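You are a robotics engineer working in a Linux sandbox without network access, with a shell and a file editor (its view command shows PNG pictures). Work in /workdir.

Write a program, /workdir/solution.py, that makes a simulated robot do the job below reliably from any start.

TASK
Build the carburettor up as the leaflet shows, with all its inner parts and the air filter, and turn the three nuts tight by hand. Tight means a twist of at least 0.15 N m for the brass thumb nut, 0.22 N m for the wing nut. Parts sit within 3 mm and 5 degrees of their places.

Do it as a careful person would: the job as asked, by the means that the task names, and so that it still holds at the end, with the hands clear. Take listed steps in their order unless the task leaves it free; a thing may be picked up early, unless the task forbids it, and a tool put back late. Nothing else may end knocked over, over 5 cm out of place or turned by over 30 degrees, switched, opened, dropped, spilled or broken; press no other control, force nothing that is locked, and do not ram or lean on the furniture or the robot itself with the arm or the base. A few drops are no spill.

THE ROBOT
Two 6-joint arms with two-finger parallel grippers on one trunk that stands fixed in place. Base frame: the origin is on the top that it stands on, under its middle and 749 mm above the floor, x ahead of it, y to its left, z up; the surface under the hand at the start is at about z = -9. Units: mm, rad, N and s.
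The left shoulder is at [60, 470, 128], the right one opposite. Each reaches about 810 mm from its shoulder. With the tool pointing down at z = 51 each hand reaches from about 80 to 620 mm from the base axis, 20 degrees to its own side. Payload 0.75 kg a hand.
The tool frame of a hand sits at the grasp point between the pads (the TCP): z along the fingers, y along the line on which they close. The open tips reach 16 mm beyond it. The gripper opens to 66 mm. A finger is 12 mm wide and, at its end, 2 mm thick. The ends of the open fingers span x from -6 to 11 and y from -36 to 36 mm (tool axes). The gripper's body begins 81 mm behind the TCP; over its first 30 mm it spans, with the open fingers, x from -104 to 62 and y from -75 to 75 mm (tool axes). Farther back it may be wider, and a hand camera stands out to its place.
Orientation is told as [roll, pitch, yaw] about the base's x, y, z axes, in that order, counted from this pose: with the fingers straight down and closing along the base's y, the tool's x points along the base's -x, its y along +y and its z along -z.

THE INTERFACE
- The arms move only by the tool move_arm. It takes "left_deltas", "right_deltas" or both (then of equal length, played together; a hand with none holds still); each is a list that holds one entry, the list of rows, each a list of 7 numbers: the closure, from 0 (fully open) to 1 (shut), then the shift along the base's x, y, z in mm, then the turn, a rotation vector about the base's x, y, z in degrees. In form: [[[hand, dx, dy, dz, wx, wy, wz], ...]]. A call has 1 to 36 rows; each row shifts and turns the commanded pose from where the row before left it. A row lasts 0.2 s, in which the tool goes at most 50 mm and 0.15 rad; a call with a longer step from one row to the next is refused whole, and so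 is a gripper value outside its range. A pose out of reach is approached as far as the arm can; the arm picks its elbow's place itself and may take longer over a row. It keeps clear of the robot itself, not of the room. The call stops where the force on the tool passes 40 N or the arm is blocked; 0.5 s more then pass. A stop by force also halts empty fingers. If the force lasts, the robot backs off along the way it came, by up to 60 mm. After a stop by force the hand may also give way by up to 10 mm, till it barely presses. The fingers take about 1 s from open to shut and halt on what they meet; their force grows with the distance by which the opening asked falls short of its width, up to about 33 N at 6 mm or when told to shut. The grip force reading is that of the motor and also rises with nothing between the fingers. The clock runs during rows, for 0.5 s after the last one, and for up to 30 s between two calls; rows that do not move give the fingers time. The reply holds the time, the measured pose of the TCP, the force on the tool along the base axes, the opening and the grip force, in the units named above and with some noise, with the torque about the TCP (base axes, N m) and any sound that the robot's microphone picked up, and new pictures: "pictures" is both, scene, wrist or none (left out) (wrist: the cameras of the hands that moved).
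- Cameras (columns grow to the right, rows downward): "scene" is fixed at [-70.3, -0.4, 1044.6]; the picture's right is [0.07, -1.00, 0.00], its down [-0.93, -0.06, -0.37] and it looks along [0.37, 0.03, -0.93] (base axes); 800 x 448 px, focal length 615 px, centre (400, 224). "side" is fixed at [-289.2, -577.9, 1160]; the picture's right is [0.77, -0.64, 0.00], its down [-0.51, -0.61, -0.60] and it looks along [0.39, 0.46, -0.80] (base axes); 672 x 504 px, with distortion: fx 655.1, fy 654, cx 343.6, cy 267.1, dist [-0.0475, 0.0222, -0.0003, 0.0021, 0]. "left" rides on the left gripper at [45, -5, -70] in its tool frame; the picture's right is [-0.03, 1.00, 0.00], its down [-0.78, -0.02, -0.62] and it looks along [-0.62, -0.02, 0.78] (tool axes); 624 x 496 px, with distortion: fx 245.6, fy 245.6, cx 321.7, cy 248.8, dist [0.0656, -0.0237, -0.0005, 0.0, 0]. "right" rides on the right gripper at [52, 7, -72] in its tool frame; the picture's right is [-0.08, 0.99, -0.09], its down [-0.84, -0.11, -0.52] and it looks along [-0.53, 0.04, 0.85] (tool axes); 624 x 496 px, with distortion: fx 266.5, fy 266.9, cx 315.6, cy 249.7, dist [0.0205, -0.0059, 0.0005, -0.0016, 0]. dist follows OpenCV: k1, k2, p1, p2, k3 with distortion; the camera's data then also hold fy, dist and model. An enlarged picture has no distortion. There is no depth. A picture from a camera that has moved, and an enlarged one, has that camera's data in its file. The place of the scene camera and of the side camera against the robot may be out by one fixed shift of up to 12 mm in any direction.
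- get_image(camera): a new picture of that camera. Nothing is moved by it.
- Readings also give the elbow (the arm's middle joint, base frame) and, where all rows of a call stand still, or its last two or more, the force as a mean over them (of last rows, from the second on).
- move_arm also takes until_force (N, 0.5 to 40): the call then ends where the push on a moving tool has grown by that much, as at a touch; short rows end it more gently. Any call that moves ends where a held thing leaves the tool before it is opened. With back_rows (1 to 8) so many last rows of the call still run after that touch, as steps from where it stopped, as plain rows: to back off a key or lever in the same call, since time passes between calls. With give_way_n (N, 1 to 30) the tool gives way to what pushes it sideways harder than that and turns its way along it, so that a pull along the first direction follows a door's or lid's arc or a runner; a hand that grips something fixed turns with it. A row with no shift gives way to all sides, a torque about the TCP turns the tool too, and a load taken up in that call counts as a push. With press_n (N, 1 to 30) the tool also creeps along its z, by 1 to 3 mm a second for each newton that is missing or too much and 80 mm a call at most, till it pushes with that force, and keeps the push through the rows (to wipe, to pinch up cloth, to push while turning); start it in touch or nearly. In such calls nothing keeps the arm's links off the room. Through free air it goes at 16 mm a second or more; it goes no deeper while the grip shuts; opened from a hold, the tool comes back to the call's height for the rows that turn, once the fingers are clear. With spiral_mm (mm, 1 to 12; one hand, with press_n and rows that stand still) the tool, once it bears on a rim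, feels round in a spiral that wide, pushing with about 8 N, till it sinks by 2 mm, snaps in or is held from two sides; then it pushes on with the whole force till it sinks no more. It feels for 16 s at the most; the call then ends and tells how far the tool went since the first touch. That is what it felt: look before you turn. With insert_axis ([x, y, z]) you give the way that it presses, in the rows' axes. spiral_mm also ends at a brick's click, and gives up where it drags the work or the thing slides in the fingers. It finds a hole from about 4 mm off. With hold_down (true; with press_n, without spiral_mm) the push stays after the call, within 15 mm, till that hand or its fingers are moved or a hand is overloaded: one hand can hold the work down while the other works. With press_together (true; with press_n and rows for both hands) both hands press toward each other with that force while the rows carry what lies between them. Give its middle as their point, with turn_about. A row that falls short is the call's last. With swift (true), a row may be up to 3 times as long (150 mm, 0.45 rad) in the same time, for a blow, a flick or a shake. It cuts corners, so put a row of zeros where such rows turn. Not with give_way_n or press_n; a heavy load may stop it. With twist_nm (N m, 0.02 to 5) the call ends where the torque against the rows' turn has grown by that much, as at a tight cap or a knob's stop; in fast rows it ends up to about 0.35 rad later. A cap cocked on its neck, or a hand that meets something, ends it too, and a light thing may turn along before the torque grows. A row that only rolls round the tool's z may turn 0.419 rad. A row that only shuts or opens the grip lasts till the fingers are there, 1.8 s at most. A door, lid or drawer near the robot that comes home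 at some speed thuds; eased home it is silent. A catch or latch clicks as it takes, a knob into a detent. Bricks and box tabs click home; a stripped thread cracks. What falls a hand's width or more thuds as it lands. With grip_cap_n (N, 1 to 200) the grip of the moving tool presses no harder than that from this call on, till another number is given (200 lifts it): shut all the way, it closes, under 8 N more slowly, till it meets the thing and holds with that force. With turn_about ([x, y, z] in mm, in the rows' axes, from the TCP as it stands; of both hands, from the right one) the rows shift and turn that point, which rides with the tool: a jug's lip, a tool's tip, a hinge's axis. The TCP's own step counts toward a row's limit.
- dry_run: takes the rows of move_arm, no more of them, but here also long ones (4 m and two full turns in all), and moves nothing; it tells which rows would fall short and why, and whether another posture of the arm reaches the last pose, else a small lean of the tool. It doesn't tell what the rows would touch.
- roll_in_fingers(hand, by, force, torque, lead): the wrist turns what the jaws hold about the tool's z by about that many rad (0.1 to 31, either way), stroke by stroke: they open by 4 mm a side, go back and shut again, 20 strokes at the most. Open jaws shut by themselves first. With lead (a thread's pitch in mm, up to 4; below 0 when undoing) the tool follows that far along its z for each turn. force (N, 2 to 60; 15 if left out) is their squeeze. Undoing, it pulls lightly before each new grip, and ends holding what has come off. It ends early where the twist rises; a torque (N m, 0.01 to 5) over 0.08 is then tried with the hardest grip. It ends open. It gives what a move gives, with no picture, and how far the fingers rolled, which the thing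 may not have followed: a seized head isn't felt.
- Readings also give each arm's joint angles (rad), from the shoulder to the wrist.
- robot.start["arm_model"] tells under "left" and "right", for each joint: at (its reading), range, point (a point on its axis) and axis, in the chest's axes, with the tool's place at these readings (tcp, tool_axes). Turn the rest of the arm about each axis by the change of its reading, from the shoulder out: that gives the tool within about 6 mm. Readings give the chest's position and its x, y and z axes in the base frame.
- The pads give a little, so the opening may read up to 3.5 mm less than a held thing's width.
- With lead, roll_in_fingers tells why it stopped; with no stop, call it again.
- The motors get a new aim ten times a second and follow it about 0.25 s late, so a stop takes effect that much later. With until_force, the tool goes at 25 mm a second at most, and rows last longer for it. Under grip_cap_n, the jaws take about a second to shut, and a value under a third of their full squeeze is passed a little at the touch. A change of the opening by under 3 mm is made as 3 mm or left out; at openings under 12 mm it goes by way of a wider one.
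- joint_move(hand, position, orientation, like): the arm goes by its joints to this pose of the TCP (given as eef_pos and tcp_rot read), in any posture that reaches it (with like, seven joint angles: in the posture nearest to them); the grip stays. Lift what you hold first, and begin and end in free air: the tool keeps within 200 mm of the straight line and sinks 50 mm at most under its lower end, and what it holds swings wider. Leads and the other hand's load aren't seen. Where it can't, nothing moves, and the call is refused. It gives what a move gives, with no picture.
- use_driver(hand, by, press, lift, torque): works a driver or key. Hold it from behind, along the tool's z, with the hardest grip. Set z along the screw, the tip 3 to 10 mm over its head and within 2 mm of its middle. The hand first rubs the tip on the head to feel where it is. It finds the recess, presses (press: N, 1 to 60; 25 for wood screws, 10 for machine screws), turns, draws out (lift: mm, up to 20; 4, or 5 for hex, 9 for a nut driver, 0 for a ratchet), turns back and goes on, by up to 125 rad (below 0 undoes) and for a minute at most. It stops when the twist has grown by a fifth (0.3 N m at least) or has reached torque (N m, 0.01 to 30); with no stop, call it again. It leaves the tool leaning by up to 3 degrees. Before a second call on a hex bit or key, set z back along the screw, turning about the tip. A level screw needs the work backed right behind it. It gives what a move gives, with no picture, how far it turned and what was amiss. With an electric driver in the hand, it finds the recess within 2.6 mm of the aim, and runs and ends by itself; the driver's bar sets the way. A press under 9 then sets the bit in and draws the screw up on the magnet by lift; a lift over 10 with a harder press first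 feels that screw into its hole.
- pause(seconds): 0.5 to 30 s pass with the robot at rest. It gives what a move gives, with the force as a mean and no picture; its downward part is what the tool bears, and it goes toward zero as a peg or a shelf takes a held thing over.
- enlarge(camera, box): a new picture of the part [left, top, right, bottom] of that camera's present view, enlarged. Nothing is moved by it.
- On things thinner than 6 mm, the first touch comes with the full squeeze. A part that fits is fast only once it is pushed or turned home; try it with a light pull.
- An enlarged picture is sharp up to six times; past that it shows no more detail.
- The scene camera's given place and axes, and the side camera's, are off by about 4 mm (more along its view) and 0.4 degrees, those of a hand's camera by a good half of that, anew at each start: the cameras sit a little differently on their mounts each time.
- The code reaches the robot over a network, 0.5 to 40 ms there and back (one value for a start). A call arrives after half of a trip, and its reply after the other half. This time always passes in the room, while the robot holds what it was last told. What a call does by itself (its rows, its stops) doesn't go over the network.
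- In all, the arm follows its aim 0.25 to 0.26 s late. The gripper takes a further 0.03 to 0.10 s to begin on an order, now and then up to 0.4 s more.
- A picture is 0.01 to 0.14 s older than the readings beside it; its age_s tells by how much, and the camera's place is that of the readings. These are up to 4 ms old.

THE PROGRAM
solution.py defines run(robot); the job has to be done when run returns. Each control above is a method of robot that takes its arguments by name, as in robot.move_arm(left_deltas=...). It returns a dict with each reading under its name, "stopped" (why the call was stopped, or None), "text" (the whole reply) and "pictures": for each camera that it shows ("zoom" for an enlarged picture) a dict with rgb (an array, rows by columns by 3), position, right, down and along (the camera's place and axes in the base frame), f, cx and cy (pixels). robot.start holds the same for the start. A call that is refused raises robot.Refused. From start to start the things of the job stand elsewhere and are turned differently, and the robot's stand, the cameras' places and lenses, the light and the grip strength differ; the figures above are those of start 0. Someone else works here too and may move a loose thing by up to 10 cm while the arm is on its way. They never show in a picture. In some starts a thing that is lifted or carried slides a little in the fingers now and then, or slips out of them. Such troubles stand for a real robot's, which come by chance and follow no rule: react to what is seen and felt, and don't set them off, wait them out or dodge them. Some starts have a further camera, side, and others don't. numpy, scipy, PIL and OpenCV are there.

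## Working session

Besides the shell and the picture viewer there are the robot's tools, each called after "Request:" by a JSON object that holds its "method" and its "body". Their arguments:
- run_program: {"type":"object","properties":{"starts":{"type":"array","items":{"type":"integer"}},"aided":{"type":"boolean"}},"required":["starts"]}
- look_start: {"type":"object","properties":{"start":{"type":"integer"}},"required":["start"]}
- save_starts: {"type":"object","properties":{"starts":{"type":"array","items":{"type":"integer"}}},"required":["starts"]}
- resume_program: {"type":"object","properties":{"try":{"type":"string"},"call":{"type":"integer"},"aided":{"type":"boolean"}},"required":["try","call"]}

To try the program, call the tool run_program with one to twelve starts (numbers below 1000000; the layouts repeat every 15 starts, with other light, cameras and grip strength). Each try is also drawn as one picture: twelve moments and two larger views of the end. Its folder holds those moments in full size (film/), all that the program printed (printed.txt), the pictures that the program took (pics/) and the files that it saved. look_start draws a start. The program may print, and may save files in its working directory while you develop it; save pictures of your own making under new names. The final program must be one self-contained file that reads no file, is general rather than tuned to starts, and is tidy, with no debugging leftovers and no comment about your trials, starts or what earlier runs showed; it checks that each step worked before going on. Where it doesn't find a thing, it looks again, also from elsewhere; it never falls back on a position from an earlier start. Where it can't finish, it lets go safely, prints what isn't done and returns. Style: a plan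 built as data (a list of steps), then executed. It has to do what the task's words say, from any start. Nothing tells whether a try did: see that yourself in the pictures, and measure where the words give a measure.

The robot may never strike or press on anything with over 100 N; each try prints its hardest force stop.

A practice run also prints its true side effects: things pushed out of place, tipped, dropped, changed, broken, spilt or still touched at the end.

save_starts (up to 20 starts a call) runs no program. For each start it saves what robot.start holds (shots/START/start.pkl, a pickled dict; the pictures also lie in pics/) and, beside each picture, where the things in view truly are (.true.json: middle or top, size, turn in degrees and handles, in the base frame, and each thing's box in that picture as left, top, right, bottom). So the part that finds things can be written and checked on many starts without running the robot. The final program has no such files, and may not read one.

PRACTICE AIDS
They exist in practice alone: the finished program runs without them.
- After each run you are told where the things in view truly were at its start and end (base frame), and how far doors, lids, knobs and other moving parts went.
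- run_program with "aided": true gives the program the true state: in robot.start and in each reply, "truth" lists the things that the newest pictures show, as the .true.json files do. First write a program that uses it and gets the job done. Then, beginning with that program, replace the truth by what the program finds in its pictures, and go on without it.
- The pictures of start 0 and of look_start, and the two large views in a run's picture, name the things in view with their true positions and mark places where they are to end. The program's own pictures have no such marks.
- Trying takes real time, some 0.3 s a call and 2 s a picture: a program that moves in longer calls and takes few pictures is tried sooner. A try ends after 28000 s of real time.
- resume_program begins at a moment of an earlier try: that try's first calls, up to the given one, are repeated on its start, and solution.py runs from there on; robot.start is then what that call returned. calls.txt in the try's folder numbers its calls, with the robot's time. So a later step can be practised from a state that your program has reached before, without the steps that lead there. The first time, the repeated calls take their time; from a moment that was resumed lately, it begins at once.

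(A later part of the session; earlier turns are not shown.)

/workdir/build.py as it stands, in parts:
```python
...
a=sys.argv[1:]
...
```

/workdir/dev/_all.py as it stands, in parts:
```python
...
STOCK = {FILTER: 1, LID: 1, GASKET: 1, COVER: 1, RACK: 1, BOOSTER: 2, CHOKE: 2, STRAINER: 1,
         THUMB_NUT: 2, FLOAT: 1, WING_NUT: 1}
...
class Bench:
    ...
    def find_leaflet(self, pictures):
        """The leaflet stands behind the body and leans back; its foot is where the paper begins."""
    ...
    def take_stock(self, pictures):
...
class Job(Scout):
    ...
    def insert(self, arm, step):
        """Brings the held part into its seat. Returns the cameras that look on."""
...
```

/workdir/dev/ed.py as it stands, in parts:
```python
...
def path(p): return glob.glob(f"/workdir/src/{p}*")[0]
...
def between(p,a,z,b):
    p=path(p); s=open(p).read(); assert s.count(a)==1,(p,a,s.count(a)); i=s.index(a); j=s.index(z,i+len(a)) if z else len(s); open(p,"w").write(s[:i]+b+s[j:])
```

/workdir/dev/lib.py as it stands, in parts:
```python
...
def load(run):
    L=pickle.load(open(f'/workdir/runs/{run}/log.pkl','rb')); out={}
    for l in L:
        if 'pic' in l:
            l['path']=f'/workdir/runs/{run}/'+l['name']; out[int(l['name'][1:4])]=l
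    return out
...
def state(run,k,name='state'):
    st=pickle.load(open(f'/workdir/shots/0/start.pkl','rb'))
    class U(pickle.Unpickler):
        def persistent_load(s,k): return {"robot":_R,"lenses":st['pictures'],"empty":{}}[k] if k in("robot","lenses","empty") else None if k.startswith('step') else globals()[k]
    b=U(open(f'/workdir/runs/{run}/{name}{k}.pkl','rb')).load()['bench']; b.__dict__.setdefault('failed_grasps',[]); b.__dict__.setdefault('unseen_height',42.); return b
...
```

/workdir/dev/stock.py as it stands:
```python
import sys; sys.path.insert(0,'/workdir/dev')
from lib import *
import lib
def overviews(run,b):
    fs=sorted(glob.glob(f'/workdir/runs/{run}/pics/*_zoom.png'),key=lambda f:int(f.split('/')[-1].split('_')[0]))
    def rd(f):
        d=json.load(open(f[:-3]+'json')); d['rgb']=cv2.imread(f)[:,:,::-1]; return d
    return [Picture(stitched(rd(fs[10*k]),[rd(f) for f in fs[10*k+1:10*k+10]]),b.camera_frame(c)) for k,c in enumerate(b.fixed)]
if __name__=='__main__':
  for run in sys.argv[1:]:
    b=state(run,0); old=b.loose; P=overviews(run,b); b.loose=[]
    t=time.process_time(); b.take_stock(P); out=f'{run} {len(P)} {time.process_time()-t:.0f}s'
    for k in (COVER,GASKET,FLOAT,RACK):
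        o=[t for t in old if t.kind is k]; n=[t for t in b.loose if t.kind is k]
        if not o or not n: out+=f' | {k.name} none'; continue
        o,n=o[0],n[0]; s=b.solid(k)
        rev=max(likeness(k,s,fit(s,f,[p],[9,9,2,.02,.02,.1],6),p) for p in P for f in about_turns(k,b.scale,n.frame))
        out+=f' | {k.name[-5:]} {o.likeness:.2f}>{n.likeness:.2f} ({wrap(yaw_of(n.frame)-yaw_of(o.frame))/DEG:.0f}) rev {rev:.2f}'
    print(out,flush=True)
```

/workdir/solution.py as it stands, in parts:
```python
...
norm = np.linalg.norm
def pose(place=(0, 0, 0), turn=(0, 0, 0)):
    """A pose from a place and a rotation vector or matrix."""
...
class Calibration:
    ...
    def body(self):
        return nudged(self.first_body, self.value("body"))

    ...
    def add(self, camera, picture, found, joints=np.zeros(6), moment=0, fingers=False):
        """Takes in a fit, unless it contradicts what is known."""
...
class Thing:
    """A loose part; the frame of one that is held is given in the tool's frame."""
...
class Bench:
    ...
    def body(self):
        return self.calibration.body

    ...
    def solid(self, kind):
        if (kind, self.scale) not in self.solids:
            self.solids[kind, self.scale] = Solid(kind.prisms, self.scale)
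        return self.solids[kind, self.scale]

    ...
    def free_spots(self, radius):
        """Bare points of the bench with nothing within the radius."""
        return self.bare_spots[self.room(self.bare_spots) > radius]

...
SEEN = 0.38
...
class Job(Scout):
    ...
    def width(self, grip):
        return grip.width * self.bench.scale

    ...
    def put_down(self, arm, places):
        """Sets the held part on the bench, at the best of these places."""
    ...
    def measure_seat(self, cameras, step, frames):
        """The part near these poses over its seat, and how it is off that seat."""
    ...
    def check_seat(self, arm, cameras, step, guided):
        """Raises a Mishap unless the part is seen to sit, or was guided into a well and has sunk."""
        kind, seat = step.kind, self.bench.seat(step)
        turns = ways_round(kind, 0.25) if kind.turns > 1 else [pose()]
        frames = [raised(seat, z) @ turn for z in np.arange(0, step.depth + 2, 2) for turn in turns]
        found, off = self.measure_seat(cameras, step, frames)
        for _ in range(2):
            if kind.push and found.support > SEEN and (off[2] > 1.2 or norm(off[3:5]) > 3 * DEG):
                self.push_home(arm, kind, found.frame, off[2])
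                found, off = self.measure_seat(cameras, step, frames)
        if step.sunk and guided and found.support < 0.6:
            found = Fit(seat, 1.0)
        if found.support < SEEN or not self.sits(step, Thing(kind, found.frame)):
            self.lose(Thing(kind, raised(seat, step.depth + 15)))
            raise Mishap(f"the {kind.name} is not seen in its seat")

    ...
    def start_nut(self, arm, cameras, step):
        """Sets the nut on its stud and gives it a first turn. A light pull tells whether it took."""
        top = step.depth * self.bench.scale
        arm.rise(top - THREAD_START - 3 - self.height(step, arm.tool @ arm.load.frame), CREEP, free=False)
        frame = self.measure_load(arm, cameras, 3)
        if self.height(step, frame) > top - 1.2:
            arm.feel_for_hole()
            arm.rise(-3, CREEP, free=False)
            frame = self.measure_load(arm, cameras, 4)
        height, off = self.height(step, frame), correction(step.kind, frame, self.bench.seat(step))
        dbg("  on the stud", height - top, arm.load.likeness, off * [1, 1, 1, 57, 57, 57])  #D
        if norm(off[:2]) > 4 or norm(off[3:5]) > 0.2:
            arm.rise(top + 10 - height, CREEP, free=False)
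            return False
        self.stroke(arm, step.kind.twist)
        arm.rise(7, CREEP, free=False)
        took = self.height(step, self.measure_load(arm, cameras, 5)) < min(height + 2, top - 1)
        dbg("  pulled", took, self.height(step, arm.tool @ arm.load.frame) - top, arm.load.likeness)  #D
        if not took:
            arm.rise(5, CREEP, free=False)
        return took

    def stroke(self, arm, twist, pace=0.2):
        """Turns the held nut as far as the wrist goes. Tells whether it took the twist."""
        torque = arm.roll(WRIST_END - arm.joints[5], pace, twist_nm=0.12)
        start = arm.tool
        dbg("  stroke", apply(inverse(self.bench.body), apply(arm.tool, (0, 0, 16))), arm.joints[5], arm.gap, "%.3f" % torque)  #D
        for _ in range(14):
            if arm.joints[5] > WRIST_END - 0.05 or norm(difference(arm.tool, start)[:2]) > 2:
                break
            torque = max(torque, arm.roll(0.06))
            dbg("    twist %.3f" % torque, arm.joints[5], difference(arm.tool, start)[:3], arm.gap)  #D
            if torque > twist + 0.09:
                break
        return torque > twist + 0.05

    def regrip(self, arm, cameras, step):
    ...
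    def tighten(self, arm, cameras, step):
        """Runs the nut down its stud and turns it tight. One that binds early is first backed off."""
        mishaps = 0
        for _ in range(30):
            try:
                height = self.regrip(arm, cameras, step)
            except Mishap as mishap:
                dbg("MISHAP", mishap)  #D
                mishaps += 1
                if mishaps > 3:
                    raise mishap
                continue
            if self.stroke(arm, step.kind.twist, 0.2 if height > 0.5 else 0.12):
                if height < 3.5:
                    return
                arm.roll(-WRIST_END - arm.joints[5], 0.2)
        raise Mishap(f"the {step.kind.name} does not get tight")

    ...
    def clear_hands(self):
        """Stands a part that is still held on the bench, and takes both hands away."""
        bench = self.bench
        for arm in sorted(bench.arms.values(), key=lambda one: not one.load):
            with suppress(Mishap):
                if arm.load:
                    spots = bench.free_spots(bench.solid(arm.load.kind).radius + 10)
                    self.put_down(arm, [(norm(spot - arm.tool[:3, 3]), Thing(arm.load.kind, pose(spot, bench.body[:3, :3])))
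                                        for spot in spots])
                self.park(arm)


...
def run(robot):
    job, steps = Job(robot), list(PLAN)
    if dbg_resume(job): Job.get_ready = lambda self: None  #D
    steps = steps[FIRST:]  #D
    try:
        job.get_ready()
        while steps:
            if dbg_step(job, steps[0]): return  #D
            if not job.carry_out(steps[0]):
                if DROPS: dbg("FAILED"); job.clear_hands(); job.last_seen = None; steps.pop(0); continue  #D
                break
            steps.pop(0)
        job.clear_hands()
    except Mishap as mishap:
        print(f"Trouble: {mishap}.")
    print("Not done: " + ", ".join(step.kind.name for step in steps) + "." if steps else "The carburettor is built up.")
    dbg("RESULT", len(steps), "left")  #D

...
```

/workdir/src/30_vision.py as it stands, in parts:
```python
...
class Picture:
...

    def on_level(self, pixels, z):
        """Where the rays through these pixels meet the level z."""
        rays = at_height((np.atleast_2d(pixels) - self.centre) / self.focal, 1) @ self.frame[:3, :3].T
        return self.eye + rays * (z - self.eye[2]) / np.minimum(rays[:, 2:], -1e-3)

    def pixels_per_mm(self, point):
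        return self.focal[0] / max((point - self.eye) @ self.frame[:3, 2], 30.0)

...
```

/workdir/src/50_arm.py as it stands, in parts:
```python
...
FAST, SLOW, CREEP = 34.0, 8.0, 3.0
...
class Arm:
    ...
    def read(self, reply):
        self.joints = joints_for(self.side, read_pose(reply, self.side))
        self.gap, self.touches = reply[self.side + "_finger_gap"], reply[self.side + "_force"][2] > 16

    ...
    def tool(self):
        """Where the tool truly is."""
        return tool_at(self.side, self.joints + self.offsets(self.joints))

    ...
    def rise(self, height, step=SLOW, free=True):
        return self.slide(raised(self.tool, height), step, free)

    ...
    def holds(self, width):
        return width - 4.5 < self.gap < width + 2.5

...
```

```bash
cd /workdir; cat > /tmp/t3.py <<'EOF'
import sys; sys.path.insert(0,'/workdir/dev')
from stock import *
def colours(self):
    red, green, blue = cv2.split(np.log(self.smooth + 10))
    red, blue = red - green, blue - green
    edge = np.clip(0.5 * np.percentile(red[::5, ::5], 20), -0.22, -0.1); self.edge=edge
    return {"green": red < edge,
        "grey": (red > edge) & (red < 0.17) & (blue - red > -0.33),
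        "white": (red > edge) & (blue > -0.35) & (green > np.median(green[::5, ::5]) + 0.15),
        "paper": (red > edge) & (green > np.median(green[::5, ::5]) - 0.6),
        "brass": (red > -0.12) & (blue - red < -0.28) & (blue + red < -0.05),
        "orange": red > 0.2, "wood": red > 0.1}
for run in sys.argv[1:]:
    for new in (0,1):
        b=state(run,0); old=b.loose; P=overviews(run,b); b.loose=[]
        if new:
            for p in P: p.__dict__['colours']=colours(p)
        rows=[]; lib.dbg=lambda *a,level=1: rows.append(a)
        b.find_leaflet(P); b.take_stock(P)
        out=f'{run[-3:]} {new} '+(' '.join('%.2f'%p.edge for p in P) if new else ' '*11)+' leaf '+str([tuple(int(x) for x in f) for f in rows[0][1]]).replace(' ','')
        for (name,L),(k,n) in zip(rows[1:],STOCK.items()):
            out+=' %s %02d/%02d'%(name[:2],100*L[n-1][0] if len(L)>=n else 0,100*L[n][0] if len(L)>n else 0)
        print(out,'bare',len(b.bare_spots),flush=True)
EOF
(timeout 560 python -u /tmp/t3.py 040_start178 040_start166 040_start173 040_start176 040_start179 040_start186 > /tmp/s1.txt 2>&1 &
timeout 560 python -u /tmp/t3.py 036_start153 036_start155 036_start151 036_start159 036_start154 036_start150 > /tmp/s2.txt 2>&1; wait); cat /tmp/s1.txt /tmp/s2.txt
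```

```text
178 0             leaf [(255,-165,130)] fi 80/00 fi 79/36 ga 90/00 to 55/00 ra 74/27 bo 64/00 ch 69/00 fu 74/40 th 63/28 fl 70/38 wi 60/28 bare 306
178 1 -0.10 -0.10 leaf [(260,-165,155),(260,-155,150)] fi 80/00 fi 79/48 ga 90/00 to 66/00 ra 74/26 bo 64/00 ch 69/28 fu 74/40 th 72/28 fl 69/38 wi 60/28 bare 410
166 0             leaf [(300,-315,170)] fi 69/00 fi 82/40 ga 89/00 to 71/00 ra 75/00 bo 60/00 ch 67/27 fu 71/42 th 76/32 fl 67/38 wi 50/32 bare 404
166 1 -0.10 -0.10 leaf [(260,-280,145),(300,-315,145)] fi 74/00 fi 82/48 ga 89/00 to 71/00 ra 75/00 bo 60/00 ch 67/28 fu 71/42 th 76/34 fl 67/38 wi 50/32 bare 460
173 0             leaf [(295,-300,105),(295,-310,105)] fi 67/00 fi 81/39 ga 87/00 to 69/00 ra 69/30 bo 63/00 ch 70/28 fu 78/31 th 76/32 fl 71/47 wi 63/28 bare 366
173 1 -0.10 -0.11 leaf [(295,-300,105),(295,-310,105)] fi 72/00 fi 81/47 ga 87/00 to 69/00 ra 69/30 bo 63/00 ch 70/28 fu 78/33 th 76/31 fl 71/47 wi 63/28 bare 455
176 0             leaf [(260,-285,105),(260,-275,90)] fi 77/00 fi 79/44 ga 90/00 to 71/00 ra 63/00 bo 67/00 ch 66/26 fu 80/40 th 71/26 fl 69/42 wi 54/27 bare 392
176 1 -0.11 -0.12 leaf [(260,-285,95),(260,-270,85)] fi 77/00 fi 79/44 ga 90/00 to 71/00 ra 63/00 bo 67/00 ch 66/26 fu 80/40 th 71/26 fl 69/42 wi 54/31 bare 399
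179 0             leaf [(260,-90,260),(265,-130,305)] fi 76/00 fi 75/46 ga 90/00 to 72/00 ra 62/00 bo 64/00 ch 66/28 fu 73/46 th 80/38 fl 79/37 wi 64/37 bare 250
179 1 -0.18 -0.20 leaf [(260,-90,260),(265,-135,305)] fi 76/00 fi 75/46 ga 90/00 to 72/00 ra 62/00 bo 64/00 ch 66/28 fu 73/43 th 80/37 fl 79/26 wi 64/39 bare 251
186 0             leaf [(255,-135,160),(250,-155,170)] fi 76/00 fi 78/47 ga 88/00 to 71/00 ra 66/26 bo 64/00 ch 71/26 fu 77/36 th 60/41 fl 70/36 wi 57/30 bare 436
186 1 -0.19 -0.19 leaf [(255,-135,195),(250,-155,170)] fi 76/00 fi 78/47 ga 88/00 to 71/00 ra 66/26 bo 64/00 ch 71/26 fu 77/36 th 60/41 fl 70/36 wi 57/30 bare 434
153 0             leaf [(295,-190,205)] fi 75/00 fi 77/45 ga 89/00 to 73/00 ra 65/00 bo 63/00 ch 70/28 fu 78/42 th 63/32 fl 81/27 wi 59/37 bare 472
153 1 -0.13 -0.11 leaf [(295,-190,200),(290,-185,225)] fi 76/00 fi 77/45 ga 89/00 to 73/00 ra 65/00 bo 63/00 ch 70/28 fu 78/42 th 63/31 fl 81/27 wi 59/37 bare 478
155 0             leaf [(215,-325,80),(215,-340,75)] fi 79/00 fi 80/45 ga 88/00 to 70/00 ra 36/00 bo 62/28 ch 70/32 fu 73/42 th 65/33 fl 70/50 wi 63/38 bare 442
155 1 -0.18 -0.22 leaf [(215,-325,80),(215,-340,75)] fi 79/00 fi 80/43 ga 88/00 to 70/00 ra 36/00 bo 62/28 ch 70/28 fu 73/42 th 65/33 fl 70/49 wi 63/38 bare 442
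151 0             leaf [(250,-260,135),(225,-160,135)] fi 76/00 fi 80/45 ga 85/00 to 65/00 ra 65/00 bo 66/00 ch 67/35 fu 76/41 th 74/36 fl 72/36 wi 62/36 bare 464
151 1 -0.17 -0.18 leaf [(250,-260,135),(225,-160,135)] fi 76/00 fi 80/45 ga 85/00 to 65/00 ra 65/00 bo 66/00 ch 67/35 fu 76/41 th 74/36 fl 72/36 wi 62/36 bare 463
159 0             leaf [(235,-245,75),(230,-265,45)] fi 78/00 fi 84/45 ga 87/00 to 66/00 ra 61/25 bo 61/00 ch 64/26 fu 76/45 th 67/36 fl 73/40 wi 49/34 bare 382
159 1 -0.13 -0.14 leaf [(235,-245,65),(230,-265,45)] fi 78/00 fi 84/45 ga 87/00 to 66/00 ra 61/25 bo 61/00 ch 64/26 fu 76/45 th 67/36 fl 73/40 wi 49/32 bare 385
154 0             leaf [(270,-210,190),(270,-120,190)] fi 75/00 fi 86/46 ga 91/00 to 69/00 ra 57/28 bo 67/00 ch 70/34 fu 78/41 th 83/34 fl 71/50 wi 54/33 bare 393
154 1 -0.15 -0.15 leaf [(270,-210,190),(270,-115,190)] fi 75/00 fi 86/46 ga 91/00 to 69/00 ra 57/28 bo 67/00 ch 70/32 fu 78/41 th 83/34 fl 71/50 wi 54/33 bare 394
150 0             leaf [(275,-245,205),(275,-255,205)] fi 70/00 fi 77/44 ga 89/00 to 75/00 ra 59/00 bo 64/00 ch 64/28 fu 78/43 th 65/38 fl 75/39 wi 61/38 bare 401
150 1 -0.12 -0.13 leaf [(275,-245,205),(275,-255,205)] fi 74/00 fi 77/44 ga 89/00 to 75/00 ra 59/00 bo 64/00 ch 64/28 fu 78/43 th 65/38 fl 75/39 wi 61/38 bare 408
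```

```bash
cd /workdir; cat > /tmp/e3.py <<'EOF'
import sys; sys.path.insert(0,'/workdir/dev'); from ed import *
sub('30','''        return {
            "green": red < -0.17,
            "grey": (red > -0.17) & (red < 0.17) & (blue - red > -0.33),
            "white": (red > -0.17) & (blue > -0.35) & (green > np.median(green[::5, ::5]) + 0.15),
            "paper": (red > -0.17) & (green > np.median(green[::5, ::5]) - 0.6),
''','''        greenish = red < np.clip(np.percentile(red[::5, ::5], 20) / 2, -0.18, -0.1)
        light = green - np.median(green[::5, ::5])
        return {
            "green": greenish,
            "grey": ~greenish & (red < 0.17) & (blue - red > -0.33),
            "white": ~greenish & (blue > -0.35) & (light > 0.15),
            "paper": ~greenish & (light > -0.6),
''')
sub('80','''        arm.rise(7, CREEP, free=False)
        took =''','''        arm.rise(7, CREEP, free=False)
        if not arm.holds(self.width(arm.load.grip)):
            return True
        took =''')
sub('80','''A light pull tells whether it took."""''','''If it took, a light pull leaves it behind."""''')
sub('80','''                    spots = bench.free_spots(bench.solid(arm.load.kind).radius + 10)
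                    self.put_down(arm, [(norm(spot - arm.tool[:3, 3]), Thing(arm.load.kind, pose(spot, bench.body[:3, :3])))
                                        for spot in spots])
''','''                    kind, axes = arm.load.kind, bench.body[:3, :3]
                    self.put_down(arm, [(norm(spot - arm.tool[:3, 3]), Thing(kind, pose(spot, axes)))
                                        for spot in bench.free_spots(bench.solid(kind).radius + 10)])
''')
sub('90','''    print("Not done: " + ", ".join(step.kind.name for step in steps) + "." if steps else "The carburettor is built up.")
''','''    left = ", ".join(step.kind.name for step in steps)
    print(f"Not done: {left}." if steps else "The carburettor is built up.")
''')
EOF
python /tmp/e3.py; ./build.py final; awk 'length>120{print FILENAME":"FNR": "length}' solution.py; grep -nE "dbg|#D|DROPS|FIRST|LAST|open\(|pickle|truth" solution.py; head -32 solution.py; python - <<'EOF'
import ast,re,collections
s=open('/workdir/solution.py').read(); t=ast.parse(s)
words=collections.Counter(re.findall(r'[A-Za-z_]\w*',s))
names=set()
for n in ast.walk(t):
    if isinstance(n,(ast.FunctionDef,ast.ClassDef)): names.add(n.name)
    if isinstance(n,(ast.Import,ast.ImportFrom)): names|={(a.asname or a.name) for a in n.names}
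    if isinstance(n,ast.Name) and isinstance(n.ctx,ast.Store): names.add(n.id)
    if isinstance(n,ast.Attribute) and isinstance(n.ctx,ast.Store): names.add(n.attr)
print('once:',[n for n in names if words[n]<2])
for f in ast.walk(t):
    if isinstance(f,ast.FunctionDef):
        st={n.id for n in ast.walk(f) if isinstance(n,ast.Name) and isinstance(n.ctx,ast.Store)}|{a.arg for a in f.args.args}
        ld={n.id for n in ast.walk(f) if isinstance(n,ast.Name) and isinstance(n.ctx,ast.Load)}
        if st-ld-{'_','self'}: print(f.name,st-ld-{'_','self'})
EOF
grep -n "#" solution.py | grep -v -- "-----"; cat src/50_arm.py | grep -v "#D"
```

```text
2459 lines
"""Builds up the carburettor from its leaflet with the two arms.

Every part is a small edge model. The fixed cameras find the parts, the hand cameras measure
them, and pictures of the carburettor's body tell where each hand truly is. PLAN, at the end of
this file, lists the steps; run() executes them and checks each one before it goes on.
"""
import re
from contextlib import suppress
from dataclasses import dataclass, field, replace
from functools import cached_property, partial
from itertools import islice, product
from operator import attrgetter, itemgetter

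import cv2
import numpy as np
from scipy.linalg import block_diag
from scipy.spatial.distance import cdist
from scipy.spatial.transform import Rotation

# ---------------------------------------------------------------------------------------------
# Poses: 4 x 4 matrices, in mm and rad
# ---------------------------------------------------------------------------------------------

DEG = np.pi / 180
norm = np.linalg.norm


def pose(place=(0, 0, 0), turn=(0, 0, 0)):
    """A pose from a place and a rotation vector or matrix."""
    turn = np.asarray(turn, float)
    out = np.eye(4)
    out[:3, :3] = turn if turn.ndim == 2 else cv2.Rodrigues(turn)[0]
once: ['on_level']
edges {'picture'}
regrip {'off'}
21:# Poses: 4 x 4 matrices, in mm and rad
106:# Kinematics of the two arms
156:# Shapes: parts are stacks of prisms whose outlines and holes are boxes with round corners
357:    # Sections through a finger: z, x from and to, y from and to (outwards from the gap).
360:    # Points that fill the camera and the gripper's body.
387:# The parts, at scale 1: z up from the foot (the body: from its top face), x along the body
503:# Vision
848:# Calibration: where the body, the cameras and the hands truly are
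962:# One arm. Its joints sag, and friction holds each of them until the command leads it by some
963:# slack. So moves are planned for the joints, and each command is given the lead that it needs.
973:# What makes up the lead: usual values and their deviations, in thousandths.
1202:# The bench: what stands where, and the looks that tell it
1283:    # Pictures
1362:    # Finding things
1481:# Planning: how to hold a part, where to look from and which way to go
1810:# Scouting: moving the hands about to find the body and the parts
1972:# The job: taking each part and seating it
2022:    # Taking a part
2147:    # Seating a part
2306:    # Turning a nut
2382:    # The steps
# ---------------------------------------------------------------------------------------------
# One arm. Its joints sag, and friction holds each of them until the command leads it by some
# slack. So moves are planned for the joints, and each command is given the lead that it needs.
# ---------------------------------------------------------------------------------------------

WIDE_OPEN = 66.0
FAST, SLOW, CREEP = 34.0, 8.0, 3.0
DOWN = [0, 0, -1]
STIFFNESS = 1.3
FINGERTIP = np.array([3.4, 0, 16])
OUT_OF_REACH = "out of reach"

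# What makes up the lead: usual values and their deviations, in thousandths.
LEAD_TERMS = {
    "aim": ([0] * 6, [3000, 3000, 7000, 12, 12, 8]),
    "rest": ([0, 4, 11.4, 0, 0, 0], [1, 3, 3, 1, 1, 1]),
    "slack": ([2, 14, 7, 2.3, 3.5, 2], [1, 4, 2, 1, 1.2, 1]),
    "sag": ([0, -58, -59, -60, -60, 0], [0, 12, 5, 20, 20, 0]),
    "load": ([0, -40, -60, -150, -150, 0], [0, 30, 40, 100, 100, 0]),
}


class Mishap(Exception):
    """Something did not go as it should; the step may be tried again."""


class Missing(Mishap):
    """A thing is not to be found, from any side."""


class Lead:
    """How far each joint's command has to lead it: a linear model under a Kalman filter."""

    def __init__(self, side):
        usual, deviations = np.array(list(LEAD_TERMS.values())).transpose(1, 0, 2).reshape(2, -1) / 1000
        self.side, self.state, self.spread = side, usual, np.diag(deviations ** 2)

    def forget_aim(self, doubt):
        """The aim that the robot holds is now known only this well, from 0 (exactly) to 1."""
        self.state[:6] = self.spread[:6] = self.spread[:, :6] = 0
        self.spread[:6, :6] = np.diag(doubt * np.array(LEAD_TERMS["aim"][1]) / 1000) ** 2

    def terms(self, joints, way, weight):
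        at_tips, levers = jacobian(self.side, joints), -jacobian(self.side, joints, (0, 0, -100))[2] / 1000
        friction = np.array([1, 0.2 + 2 * abs(levers[1]), 1, 1, 1, 1])
        return np.hstack([np.linalg.pinv(at_tips), np.eye(6), np.diag(way * friction), np.diag(levers),
                          np.diag(-weight * at_tips[2] / 1000)])

    def learn(self, terms, leads, noise, travelled):
        self.spread[6:12, 6:12] += np.eye(6) * 1e-6 * min(0.1 + 3 * travelled, 2)
        expected = terms @ self.spread @ terms.T + np.eye(len(leads)) * noise ** 2
        gain = self.spread @ terms.T @ np.linalg.inv(expected)
        self.state = self.state + gain @ (leads - terms @ self.state)
        self.spread = self.spread - gain @ terms @ self.spread


class Arm:
    def __init__(self, robot, side, calibration):
        self.robot, self.side, self.calibration = robot, side, calibration
        self.read(robot.start)
        self.aim, self.lead, self.way = read_pose(robot.start, side), Lead(side), np.zeros(6)
        self.closure = float(np.clip(1 - self.gap / WIDE_OPEN, 0, 1))
        self.moment, self.halt, self.load = 0, None, None

    def read(self, reply):
        self.joints = joints_for(self.side, read_pose(reply, self.side))
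        self.gap, self.touches = reply[self.side + "_finger_gap"], reply[self.side + "_force"][2] > 16

    def offsets(self, joints):
        return self.calibration.offsets(self.side, joints, self.moment)

    @property
    def tool(self):
        """Where the tool truly is."""
        return tool_at(self.side, self.joints + self.offsets(self.joints))

    def joints_at(self, tool):
        """What the joints read when the tool truly has this pose."""
        joints = joints_for(self.side, tool)
        return joints - self.offsets(joints - self.offsets(joints))

    def after(self, reply, pressed=False):
        """Takes in the reply to a move. After a stop or a press the robot has an aim of its own."""
        self.read(reply)
        self.moment += 1
        self.halt = reply["stopped"] or (OUT_OF_REACH if OUT_OF_REACH in reply["text"] else None)
        if pressed or self.halt:
            self.lead.forget_aim(1.0)
            self.aim = self.easy_aim(self.joints) if self.halt else read_pose(reply, self.side)
            self.way = np.zeros(6)

    def easy_aim(self, joints):
        """The aim under which the arm rests in this posture and pushes on nothing."""
        return tool_at(self.side, joints + self.lead.terms(joints, np.zeros(6), 0) @ self.lead.state)

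    def fix_aim(self):
        """Rows only shift the aim; a move by the joints sets it, so that it is known exactly."""
        angles = Rotation.from_matrix((self.aim @ FINGERS_DOWN)[:3, :3]).as_euler("xyz")
        with suppress(self.robot.Refused):
            reply = self.robot.joint_move(hand=self.side, position=self.aim[:3, 3].tolist(),
                                          orientation=angles.tolist())
            self.lead.forget_aim(0.02)
            self.after(reply)

    def send(self, aims, **options):
        """Commands the aims one after the other, in rows that are short enough."""
        rows, starts = [], []
        for aim in aims:
            change = difference(aim, self.aim)
            rolls = norm(change[:3]) < 0.04 and norm(np.cross(change[3:], aim[:3, 2])) < 0.001
            for left in range(int(max(norm(change[:3]) / 48, norm(change[3:]) / (0.4 if rolls else 0.145))) + 1, 0, -1):
                shift, turn = (difference(aim, self.aim) / left).reshape(2, 3)
                shift, turn = shift.round(1), turn.round(4)
                rows.append([self.closure, *shift.tolist(), *(turn / DEG).tolist()])
                starts.append(self.aim)
                self.aim = nudged(self.aim, np.r_[shift, turn])
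        for first in range(0, len(rows), 36):
            try:
                reply = self.robot.move_arm(**{self.side + "_deltas": [rows[first:first + 36]]}, **options)
            except self.robot.Refused as refusal:
                self.aim = starts[first]
                raise Mishap(f"a move of the {self.side} arm was refused ({refusal})") from refusal
            self.after(reply, "press_n" in options)
            if self.halt:
                break
        return reply

    def follow(self, path, careful=True, free=True):
        """Takes the joints along the path, a row for each entry. A free move touches nothing."""
        command, start, joints, aims = joints_for(self.side, self.aim), self.joints, self.joints, []
        weight, run = self.load.kind.weight if self.load else 0.0, np.zeros(6)
        for target in path:
            moving = np.abs(target - joints) > 4e-4
            turning = moving & (np.sign(target - joints) != self.way)
            self.way = np.where(moving, np.sign(target - joints), self.way)
            terms = self.lead.terms(target, self.way, weight)
            lead, run = terms @ self.lead.state, run * ~turning + moving * np.abs(target - joints)
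            if careful and turning.any():
                aims.append(tool_at(self.side, np.where(moving, joints + lead, command)))
            command, joints = np.where(moving, target + lead, command), np.where(moving, target, joints)
            aims.append(tool_at(self.side, command))
        self.send(aims + aims[-1:])
        if self.halt:
            raise Mishap(f"the {self.side} arm did not get there ({self.halt})")
        if free and not self.touches and np.abs(joints - self.joints).max() < 0.08:
            self.lead.learn(terms[run > 0.003], (command - self.joints)[run > 0.003],
                            0.002 if careful else 0.003, norm(joints - start))

    def slide(self, goal, step=SLOW, free=True):
        """Moves the tool in a straight line, by so many mm a row. Returns what is left to go."""
        start = self.tool
        change, offsets = difference(goal, start), self.offsets(self.joints)
        count = int(max(norm(change[:3]), 150 * norm(change[3:])) / step) + 1
        self.follow([joints_for(self.side, nudged(start, change * (k + 1) / count)) - offsets
                     for k in range(count)], free=free)
        return difference(goal, tool_at(self.side, self.joints + offsets))

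    def rise(self, height, step=SLOW, free=True):
        return self.slide(raised(self.tool, height), step, free)

    def run_up(self, goal):
        """A change of posture that lifts the tool off the goal and in which every joint takes part."""
        joints = joints_for(self.side, goal)

        def enough(change):
            return np.sign(change + 0.001) * np.maximum(np.abs(change), 0.007)

        change = enough(joints_for(self.side, raised(goal, 7)) - joints)
        slopes = jacobian(self.side, joints, (0, 0, 25))[:2]
        change[3:5] -= np.linalg.solve(slopes[:, 3:5], slopes @ change)
        return enough(change)

    def settle(self, goal, within):
        """Brings the tool to the goal. Short steps stick, so each try starts afresh from above."""
        target, back = self.joints_at(goal), self.run_up(goal)
        if norm(difference(goal, self.tool)[:3]) > 15:
            self.slide(raised(goal, 7), 1.5 * SLOW)
        for attempt in range(5):
            self.follow([target + share * back for share in (1, 1, 0.66, 0.33, 0)])
            left = difference(tool_at(self.side, target), tool_at(self.side, self.joints))
            if left[2] < -5.5 and self.touches:
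                self.rise(25, free=False)
                raise Mishap(f"something is in the way of the {self.side} hand")
            if max(norm(left[:2]), abs(left[2]) / 3) < within * (1 + attempt / 4) or self.touches:
                break

    def leeway(self, tools):
        """By how much the robot would let the tool go on towards the arm's foot after these poses."""
        inward = unit((SHOULDERS[self.side] - tools[-1][:3, 3]) * (1, 1, 0))
        path = [self.joints_at(tool) for tool in tools + [pose(inward * 2 * k) @ tools[-1] for k in range(1, 9)]]
        path = list(np.linspace(self.joints, path[0], 5)[1:-1]) + path
        aims = [self.aim] + [self.easy_aim(joints) for joints in path]
        rows = [[self.closure, *(difference(b, a) / np.repeat([1, DEG], 3)).tolist()] for a, b in zip(aims, aims[1:])]
        try:
            text = self.robot.dry_run(**{self.side + "_deltas": [rows]})["text"]
        except self.robot.Refused:
            return 0
        listed = text.partition("fall short:")[2].partition("(")[0] if "robot's body" in text else ""
        short = map(int, re.findall(r"\d+", listed))
        return 2 * (min((row for row in short if row > 3), default=len(rows) + 1) - len(tools) - 4)

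    def feel_for_hole(self):
        """Presses down in a small spiral, and eases off again."""
        self.send([self.aim] * 12, press_n=8, insert_axis=DOWN, spiral_mm=2)
        if not self.halt:
            self.send([self.aim] * 8, press_n=1, insert_axis=DOWN)

    def push(self, goal, force):
        """Pushes down to the goal with about this force, and counters the drift of the soft joints."""
        depth = self.tool[2, 3] - goal[2, 3] + force / STIFFNESS
        for down in [2] * int(depth / 2) + [0]:
            drift = difference(goal, self.tool) * (1, 1, 0, 1, 1, 0)
            self.send([nudged(raised(self.aim, -down), drift)])
            if self.halt:
                break
        self.relax()

    def relax(self):
        self.way = np.zeros(6)
        self.send([self.easy_aim(self.joints)])

    def roll(self, angle, step=0.39, **options):
        """Turns the tool about its own axis. Returns the torque that opposes a clockwise turn."""
        turns = np.linspace(0, angle, int(abs(angle) / step) + 2)[1:]
        reply = self.send([self.aim @ upright(yaw=turn) for turn in turns], **options)
        self.way[5] = 0
        return -self.tool[:3, 2] @ reply[self.side + "_ft_torque"]

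    def holds(self, width):
        return width - 4.5 < self.gap < width + 2.5

    def open_to(self, gap):
        self.closure = float(np.clip(1 - gap / WIDE_OPEN, 0, 1))
        self.send([self.aim])

    def shut(self, squeeze):
        self.closure = 1.0
        self.send([self.aim] * 3, grip_cap_n=squeeze)
```

```bash
cd /workdir; grep -n "greenish" src/30_vision.py | head -2; cat > /tmp/e4.py <<'EOF'
import sys; sys.path.insert(0,'/workdir/dev'); from ed import *
between('30','    def on_level(','    def pixels_per_mm(','')
sub('80','''        found, off = self.measure_seat(cameras, step, frames)
        if found.support > SEEN:
            nut =''','''        found = self.measure_seat(cameras, step, frames)[0]
        if found.support > SEEN:
            nut =''')
sub('80','''Tells whether it took the twist."""''','''Returns the torque that it took."""''')
sub('80','''Turns the held nut as far as the wrist goes.''','''Turns the held nut as far as the wrist goes, or a little past this twist.''')
sub('80','''        return torque > twist + 0.05
''','''        return torque
''')
sub('80','''            if self.stroke(arm, step.kind.twist, 0.2 if height > 0.5 else 0.12):
                if height < 3.5:
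                    return
''','''            torque = self.stroke(arm, step.kind.twist, 0.2 if height > 0.5 else 0.12)
            if torque > step.kind.twist + 0.05:
                if height < 3.5:
                    print(f"The {step.kind.name} is tight at {torque:.2f} N m.")
                    return
''')
EOF
python /tmp/e4.py; ./build.py final; awk 'length>120{print FILENAME":"FNR": "length}' solution.py; sed -n '/# Turning a nut/,/# The steps/p' solution.py; python -c "
import importlib.util as u; s=u.spec_from_file_location('s','/workdir/solution.py'); m=u.module_from_spec(s); import sys; sys.modules['s']=m; s.loader.exec_module(m); print(len(m.PLAN))"; timeout 300 python -u dev/sim.py 14 1 r3 2>&1 | tail -3 | cut -c1-200; df -h /workdir | tail -1
```

```text
88:        greenish = red < np.clip(np.percentile(red[::5, ::5], 20) / 2, -0.18, -0.1)
91:            "green": greenish,
2456 lines
    # Turning a nut

    def start_nut(self, arm, cameras, step):
        """Sets the nut on its stud and gives it a first turn. If it took, a light pull leaves it behind."""
        top = step.depth * self.bench.scale
        arm.rise(top - THREAD_START - 3 - self.height(step, arm.tool @ arm.load.frame), CREEP, free=False)
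        frame = self.measure_load(arm, cameras, 3)
        if self.height(step, frame) > top - 1.2:
            arm.feel_for_hole()
            arm.rise(-3, CREEP, free=False)
            frame = self.measure_load(arm, cameras, 4)
        height, off = self.height(step, frame), correction(step.kind, frame, self.bench.seat(step))
        if norm(off[:2]) > 4 or norm(off[3:5]) > 0.2:
            arm.rise(top + 10 - height, CREEP, free=False)
            return False
        self.stroke(arm, step.kind.twist)
        arm.rise(7, CREEP, free=False)
        if not arm.holds(self.width(arm.load.grip)):
            return True
        took = self.height(step, self.measure_load(arm, cameras, 5)) < min(height + 2, top - 1)
        if not took:
            arm.rise(5, CREEP, free=False)
        return took

    def stroke(self, arm, twist, pace=0.2):
        """Turns the held nut as far as the wrist goes, or a little past this twist. Returns the torque that it took."""
        torque = arm.roll(WRIST_END - arm.joints[5], pace, twist_nm=0.12)
        start = arm.tool
        for _ in range(14):
            if arm.joints[5] > WRIST_END - 0.05 or norm(difference(arm.tool, start)[:2]) > 2:
                break
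            torque = max(torque, arm.roll(0.06))
            if torque > twist + 0.09:
                break
        return torque

    def regrip(self, arm, cameras, step):
        """Lets the nut go, winds the wrist back and takes the nut again. Returns its height."""
        bench, load, kind = self.bench, arm.load, step.kind
        nut, seat = arm.tool @ load.frame, bench.seat(step)
        arm.relax()
        arm.open_to(2 * bench.solid(kind).skin[:, 0].max() + 11)
        arm.rise(7)
        arm.roll((WRIST_END + arm.joints[5]) % (2 * np.pi / kind.turns) - WRIST_END - arm.joints[5])
        nut = upright(*seat[:2, 3], np.clip(nut[2, 3], seat[2, 3], seat[2, 3] + step.depth), yaw_of(nut))
        frames = [raised(nut, z) @ turn for z in (-3, -1.5, 0, 1.5, 3) for turn in ways_round(kind, 0.25)]
        found = self.measure_seat(cameras, step, frames)[0]
        if found.support > SEEN:
            nut = upright(*seat[:2, 3], max(found.frame[2, 3], seat[2, 3]), yaw_of(found.frame))
        tools = [way @ next(holds(kind, bench.scale))[2] for way in all_ways(nut, kind.turns)]
        tool = min(tools, key=lambda one: (joints_for(arm.side, one)[5] + WRIST_END) % (2 * np.pi))
        arm.roll(arm.joints_at(tool)[5] - arm.joints[5])
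        arm.settle(tool, 0.6)
        load.frame = inverse(arm.tool) @ nut
        arm.shut(FIRM)
        if not arm.holds(self.width(load.grip)):
            raise Mishap(f"the fingers missed the {kind.name}")
        return nut[2, 3] - seat[2, 3]

    def tighten(self, arm, cameras, step):
        """Runs the nut down its stud and turns it tight. One that binds early is first backed off."""
        mishaps = 0
        for _ in range(30):
            try:
                height = self.regrip(arm, cameras, step)
            except Mishap as mishap:
                mishaps += 1
                if mishaps > 3:
                    raise mishap
                continue
            torque = self.stroke(arm, step.kind.twist, 0.2 if height > 0.5 else 0.12)
            if torque > step.kind.twist + 0.05:
                if height < 3.5:
                    print(f"The {step.kind.name} is tight at {torque:.2f} N m.")
                    return
                arm.roll(-WRIST_END - arm.joints[5], 0.2)
        raise Mishap(f"the {step.kind.name} does not get tight")

    # The steps
17
14 [156. 163.] -128 68s 1687 lllllrrrrr | 8: tilt 36 h 0.0 | 11: tilt 44 h 0.0 | 12: plan thumb nut inf; put down at [240.04 41.06 24.19] lean 0.0 hand 20.0 | 13: plan thumb nut inf; put down at [265.
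1 [200. 115.] -103 53s 1380 lllllrrrrr | 8: tilt 36 h 0.0 | 11: tilt 28 h 0.0 | 13: plan thumb nut inf; put down at [307.99 -3.7 19.65] lean 0.0 hand 20.0
r3 [247. -40.] -82 57s 1329 lllllrrrrr | 16: plan wing nut inf; put down at [398.51 -49.75 13.7 ] lean 0.0 hand 36.0
/dev/vda        252G   17G   65G  21% /
```

Request:
{"method": "run_program", "body": {"starts": [208,195,199,202]}}

```text
start 208: the program ran to its end; ended at 2353 s after 1275 calls; force stops 0; side effects: none; picture: runs/042_start208/film.png
truly, at the start (base frame, mm): brass emulsion tube middle [240.0, 201.0, 18.0], turned -92.0 degrees; brass emulsion tube middle [238.0, 166.0, 18.0], turned -92.0 degrees; pump spring middle [237.0, 129.0, 8.0], turned -92.0 degrees; pump plunger middle [235.0, 92.0, 10.0], turned -92.0 degrees; fuel strainer middle [289.0, 322.0, 14.0], turned -107.0 degrees; grey choke tube middle [398.0, -16.0, 11.0], turned -82.0 degrees; grey choke tube middle [320.0, 136.0, 11.0], turned -91.0 degrees; booster venturi middle [181.0, 221.0, 3.0], turned -63.0 degrees; booster venturi middle [314.0, 267.0, 3.0], turned -119.0 degrees; brass float middle [424.0, 69.0, 11.0], turned -123.0 degrees; green gasket middle [245.0, -239.0, 8.0], turned -92.0 degrees; top cover middle [247.0, -410.0, 33.0], turned -98.0 degrees; filter element middle [419.0, 197.0, 15.0], turned -98.0 degrees; filter lid middle [426.0, -153.0, 4.0], turned -93.0 degrees; brass thumb nut middle [369.0, -353.0, 5.0], turned -111.0 degrees; brass thumb nut middle [435.0, -305.0, 5.0], turned -64.0 degrees
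truly, at the end (base frame, mm): brass emulsion tube middle [284.0, -44.0, 59.0], turned -163.0 degrees; brass emulsion tube middle [283.0, -67.0, 59.0], turned 26.0 degrees; pump spring middle [272.0, -106.0, 49.0], turned -64.0 degrees; pump plunger middle [272.0, -107.0, 67.0], turned -66.0 degrees; fuel strainer middle [276.0, -4.0, 58.0], turned -153.0 degrees; grey choke tube middle [258.0, -32.0, 56.0], turned -137.0 degrees; grey choke tube middle [257.0, -77.0, 56.0], turned -60.0 degrees; booster venturi middle [257.0, -77.0, 73.0], turned 147.0 degrees; booster venturi middle [259.0, -32.0, 73.0], turned -92.0 degrees; brass float middle [311.0, -55.0, 56.0], turned -92.0 degrees; green gasket middle [283.0, -55.0, 67.0], turned -92.0 degrees; top cover middle [265.0, -54.0, 105.0], turned -92.0 degrees; filter element middle [259.0, -54.0, 103.0], turned -172.0 degrees; filter lid middle [258.0, -53.0, 126.0], turned -8.0 degrees; brass thumb nut middle [313.0, -112.0, 89.0], turned 165.0 degrees; brass thumb nut middle [318.0, -1.0, 89.0], turned -144.0 degrees
The thumb nut is tight at 0.27 N m.
The thumb nut is tight at 0.30 N m.
The wing nut has left the fingers over its seat.
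The wing nut is tight at 0.32 N m.
The carburettor is built up.

start 195: the program ran to its end; ended at 2008 s after 1180 calls; force stops 0; side effects: none; picture: runs/042_start195/film.png
truly, at the start (base frame, mm): brass emulsion tube middle [250.0, 320.0, 13.0], turned -96.0 degrees; brass emulsion tube middle [246.0, 284.0, 13.0], turned -96.0 degrees; pump spring middle [242.0, 246.0, 3.0], turned -96.0 degrees; pump plunger middle [238.0, 209.0, 5.0], turned -96.0 degrees; fuel strainer middle [256.0, 412.0, 9.0], turned -95.0 degrees; grey choke tube middle [326.0, 205.0, 6.0], turned -94.0 degrees; grey choke tube middle [323.0, 267.0, 6.0], turned -100.0 degrees; booster venturi middle [333.0, 342.0, -2.0], turned -91.0 degrees; booster venturi middle [368.0, 430.0, -2.0], turned -94.0 degrees; brass float middle [421.0, 176.0, 6.0], turned -69.0 degrees; green gasket middle [228.0, -121.0, 2.0], turned -96.0 degrees; top cover middle [166.0, -316.0, 28.0], turned -118.0 degrees; filter element middle [445.0, 308.0, 10.0], turned -109.0 degrees; filter lid middle [409.0, -123.0, -1.0], turned -79.0 degrees; brass thumb nut middle [423.0, -258.0, 0.0], turned -90.0 degrees; brass thumb nut middle [378.0, -329.0, 0.0], turned -124.0 degrees
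truly, at the end (base frame, mm): brass emulsion tube middle [279.0, 72.0, 55.0], turned -93.0 degrees; brass emulsion tube middle [276.0, 48.0, 55.0], turned -49.0 degrees; pump spring middle [263.0, 8.0, 44.0], turned -127.0 degrees; pump plunger middle [263.0, 8.0, 63.0], turned -124.0 degrees; fuel strainer middle [273.0, 114.0, 54.0], turned 121.0 degrees; grey choke tube middle [250.0, 40.0, 51.0], turned -49.0 degrees; grey choke tube middle [254.0, 85.0, 51.0], turned -59.0 degrees; booster venturi middle [254.0, 85.0, 69.0], turned 143.0 degrees; booster venturi middle [250.0, 40.0, 69.0], turned 144.0 degrees; brass float middle [307.0, 59.0, 52.0], turned -96.0 degrees; green gasket middle [276.0, 60.0, 63.0], turned -96.0 degrees; top cover middle [258.0, 62.0, 102.0], turned -96.0 degrees; filter element middle [252.0, 63.0, 100.0], turned -168.0 degrees; filter lid middle [252.0, 63.0, 123.0], turned -55.0 degrees; brass thumb nut middle [305.0, 0.0, 85.0], turned 151.0 degrees; brass thumb nut middle [316.0, 113.0, 85.0], turned -20.0 degrees
The thumb nut is tight at 0.25 N m.
The thumb nut is tight at 0.25 N m.
The wing nut is tight at 0.36 N m.
The carburettor is built up.

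start 199: the program ran to its end; ended at 2128 s after 1271 calls; force stops 0; side effects: none; picture: runs/042_start199/film.png
truly, at the start (base frame, mm): brass emulsion tube middle [245.0, 323.0, 21.0], turned -95.0 degrees; brass emulsion tube middle [242.0, 289.0, 21.0], turned -95.0 degrees; pump spring middle [239.0, 252.0, 11.0], turned -95.0 degrees; pump plunger middle [237.0, 216.0, 13.0], turned -95.0 degrees; fuel strainer middle [146.0, 337.0, 16.0], turned -116.0 degrees; grey choke tube middle [298.0, 217.0, 14.0], turned -82.0 degrees; grey choke tube middle [172.0, 246.0, 14.0], turned -132.0 degrees; booster venturi middle [306.0, 342.0, 6.0], turned -81.0 degrees; booster venturi middle [419.0, 412.0, 6.0], turned -89.0 degrees; brass float middle [376.0, 162.0, 14.0], turned -79.0 degrees; green gasket middle [140.0, -95.0, 6.0], turned -102.0 degrees; top cover middle [212.0, -324.0, 36.0], turned -91.0 degrees; filter element middle [418.0, 310.0, 17.0], turned -90.0 degrees; filter lid middle [418.0, -15.0, 7.0], turned -106.0 degrees; brass thumb nut middle [318.0, -151.0, 8.0], turned -134.0 degrees; brass thumb nut middle [457.0, -186.0, 8.0], turned -79.0 degrees
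truly, at the end (base frame, mm): brass emulsion tube middle [279.0, 78.0, 61.0], turned -48.0 degrees; brass emulsion tube middle [278.0, 55.0, 61.0], turned -169.0 degrees; pump spring middle [265.0, 16.0, 51.0], turned -73.0 degrees; pump plunger middle [265.0, 16.0, 69.0], turned -78.0 degrees; fuel strainer middle [273.0, 117.0, 61.0], turned 180.0 degrees; grey choke tube middle [252.0, 46.0, 58.0], turned -21.0 degrees; grey choke tube middle [255.0, 90.0, 58.0], turned -86.0 degrees; booster venturi middle [252.0, 46.0, 74.0], turned -95.0 degrees; booster venturi middle [255.0, 91.0, 74.0], turned -95.0 degrees; brass float middle [306.0, 64.0, 58.0], turned -95.0 degrees; green gasket middle [277.0, 66.0, 69.0], turned -95.0 degrees; top cover middle [260.0, 68.0, 106.0], turned -95.0 degrees; filter element middle [253.0, 68.0, 104.0], turned -155.0 degrees; filter lid middle [253.0, 69.0, 127.0], turned -111.0 degrees; brass thumb nut middle [305.0, 9.0, 90.0], turned -123.0 degrees; brass thumb nut middle [314.0, 118.0, 90.0], turned 94.0 degrees
The thumb nut is tight at 0.26 N m.
The thumb nut is tight at 0.28 N m.
The wing nut is tight at 0.31 N m.
The carburettor is built up.

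start 202: the program ran to its end; ended at 1840 s after 1104 calls; force stops 0; side effects: none; picture: runs/042_start202/film.png
truly, at the start (base frame, mm): brass emulsion tube middle [289.0, 335.0, 15.0], turned -97.0 degrees; brass emulsion tube middle [285.0, 302.0, 15.0], turned -97.0 degrees; pump spring middle [281.0, 267.0, 5.0], turned -97.0 degrees; pump plunger middle [276.0, 231.0, 7.0], turned -97.0 degrees; fuel strainer middle [237.0, 419.0, 11.0], turned -133.0 degrees; grey choke tube middle [324.0, 218.0, 8.0], turned -94.0 degrees; grey choke tube middle [336.0, 281.0, 8.0], turned -105.0 degrees; booster venturi middle [402.0, 302.0, 1.0], turned -102.0 degrees; booster venturi middle [469.0, 328.0, 1.0], turned -132.0 degrees; brass float middle [489.0, 99.0, 8.0], turned -110.0 degrees; green gasket middle [258.0, -102.0, 5.0], turned -97.0 degrees; top cover middle [228.0, -317.0, 29.0], turned -113.0 degrees; filter element middle [515.0, 222.0, 11.0], turned -103.0 degrees; filter lid middle [468.0, -75.0, 2.0], turned -78.0 degrees; brass thumb nut middle [469.0, -206.0, 3.0], turned -61.0 degrees; brass thumb nut middle [360.0, -208.0, 3.0], turned -121.0 degrees
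truly, at the end (base frame, mm): brass emulsion tube middle [313.0, 90.0, 54.0], turned -35.0 degrees; brass emulsion tube middle [310.0, 67.0, 54.0], turned -8.0 degrees; pump spring middle [296.0, 31.0, 44.0], turned -80.0 degrees; pump plunger middle [296.0, 31.0, 62.0], turned -82.0 degrees; fuel strainer middle [309.0, 129.0, 53.0], turned 118.0 degrees; grey choke tube middle [290.0, 103.0, 51.0], turned -43.0 degrees; grey choke tube middle [285.0, 60.0, 51.0], turned -127.0 degrees; booster venturi middle [291.0, 103.0, 67.0], turned -98.0 degrees; booster venturi middle [285.0, 61.0, 67.0], turned 143.0 degrees; brass float middle [337.0, 74.0, 51.0], turned -97.0 degrees; green gasket middle [310.0, 79.0, 62.0], turned -97.0 degrees; top cover middle [294.0, 81.0, 98.0], turned -97.0 degrees; filter element middle [288.0, 83.0, 96.0], turned -124.0 degrees; filter lid middle [288.0, 82.0, 118.0], turned -69.0 degrees; brass thumb nut middle [336.0, 22.0, 82.0], turned 37.0 degrees; brass thumb nut middle [349.0, 128.0, 82.0], turned 37.0 degrees
The thumb nut is tight at 0.23 N m.
The thumb nut is tight at 0.30 N m.
The wing nut is tight at 0.32 N m.
The carburettor is built up.
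```

```bash
cd /workdir; cp solution.py final_042.py; ls runs/042_start208/film | head -20; cat > dev/ends.py <<'EOF'
import sys,glob,cv2,numpy as np
ims=[]
for run in sys.argv[1:]:
    fs=sorted(glob.glob(f'/workdir/runs/{run}/pics/*_zoom.png'),key=lambda f:int(f.split('/')[-1].split('_')[0]))
    for f in fs[-2:]:
        m=cv2.resize(cv2.imread(f)[::-1,::-1],(468,372),interpolation=cv2.INTER_AREA); cv2.putText(m,run,(4,16),0,.55,(0,0,255),2); ims.append(m)
ims+=[ims[0]*0]*(-len(ims)%4)
cv2.imwrite('/workdir/v/a.png',np.vstack([np.hstack(ims[k:k+4]) for k in range(0,len(ims),4)]))
EOF
python dev/ends.py 042_start208 042_start195 042_start199 042_start202
```

```text
00_0s.png
01_68s.png
02_143s.png
03_231s.png
04_362s.png
05_567s.png
06_776s.png
07_1067s.png
08_1321s.png
09_1626s.png
10_1918s.png
11_2353s.png
```

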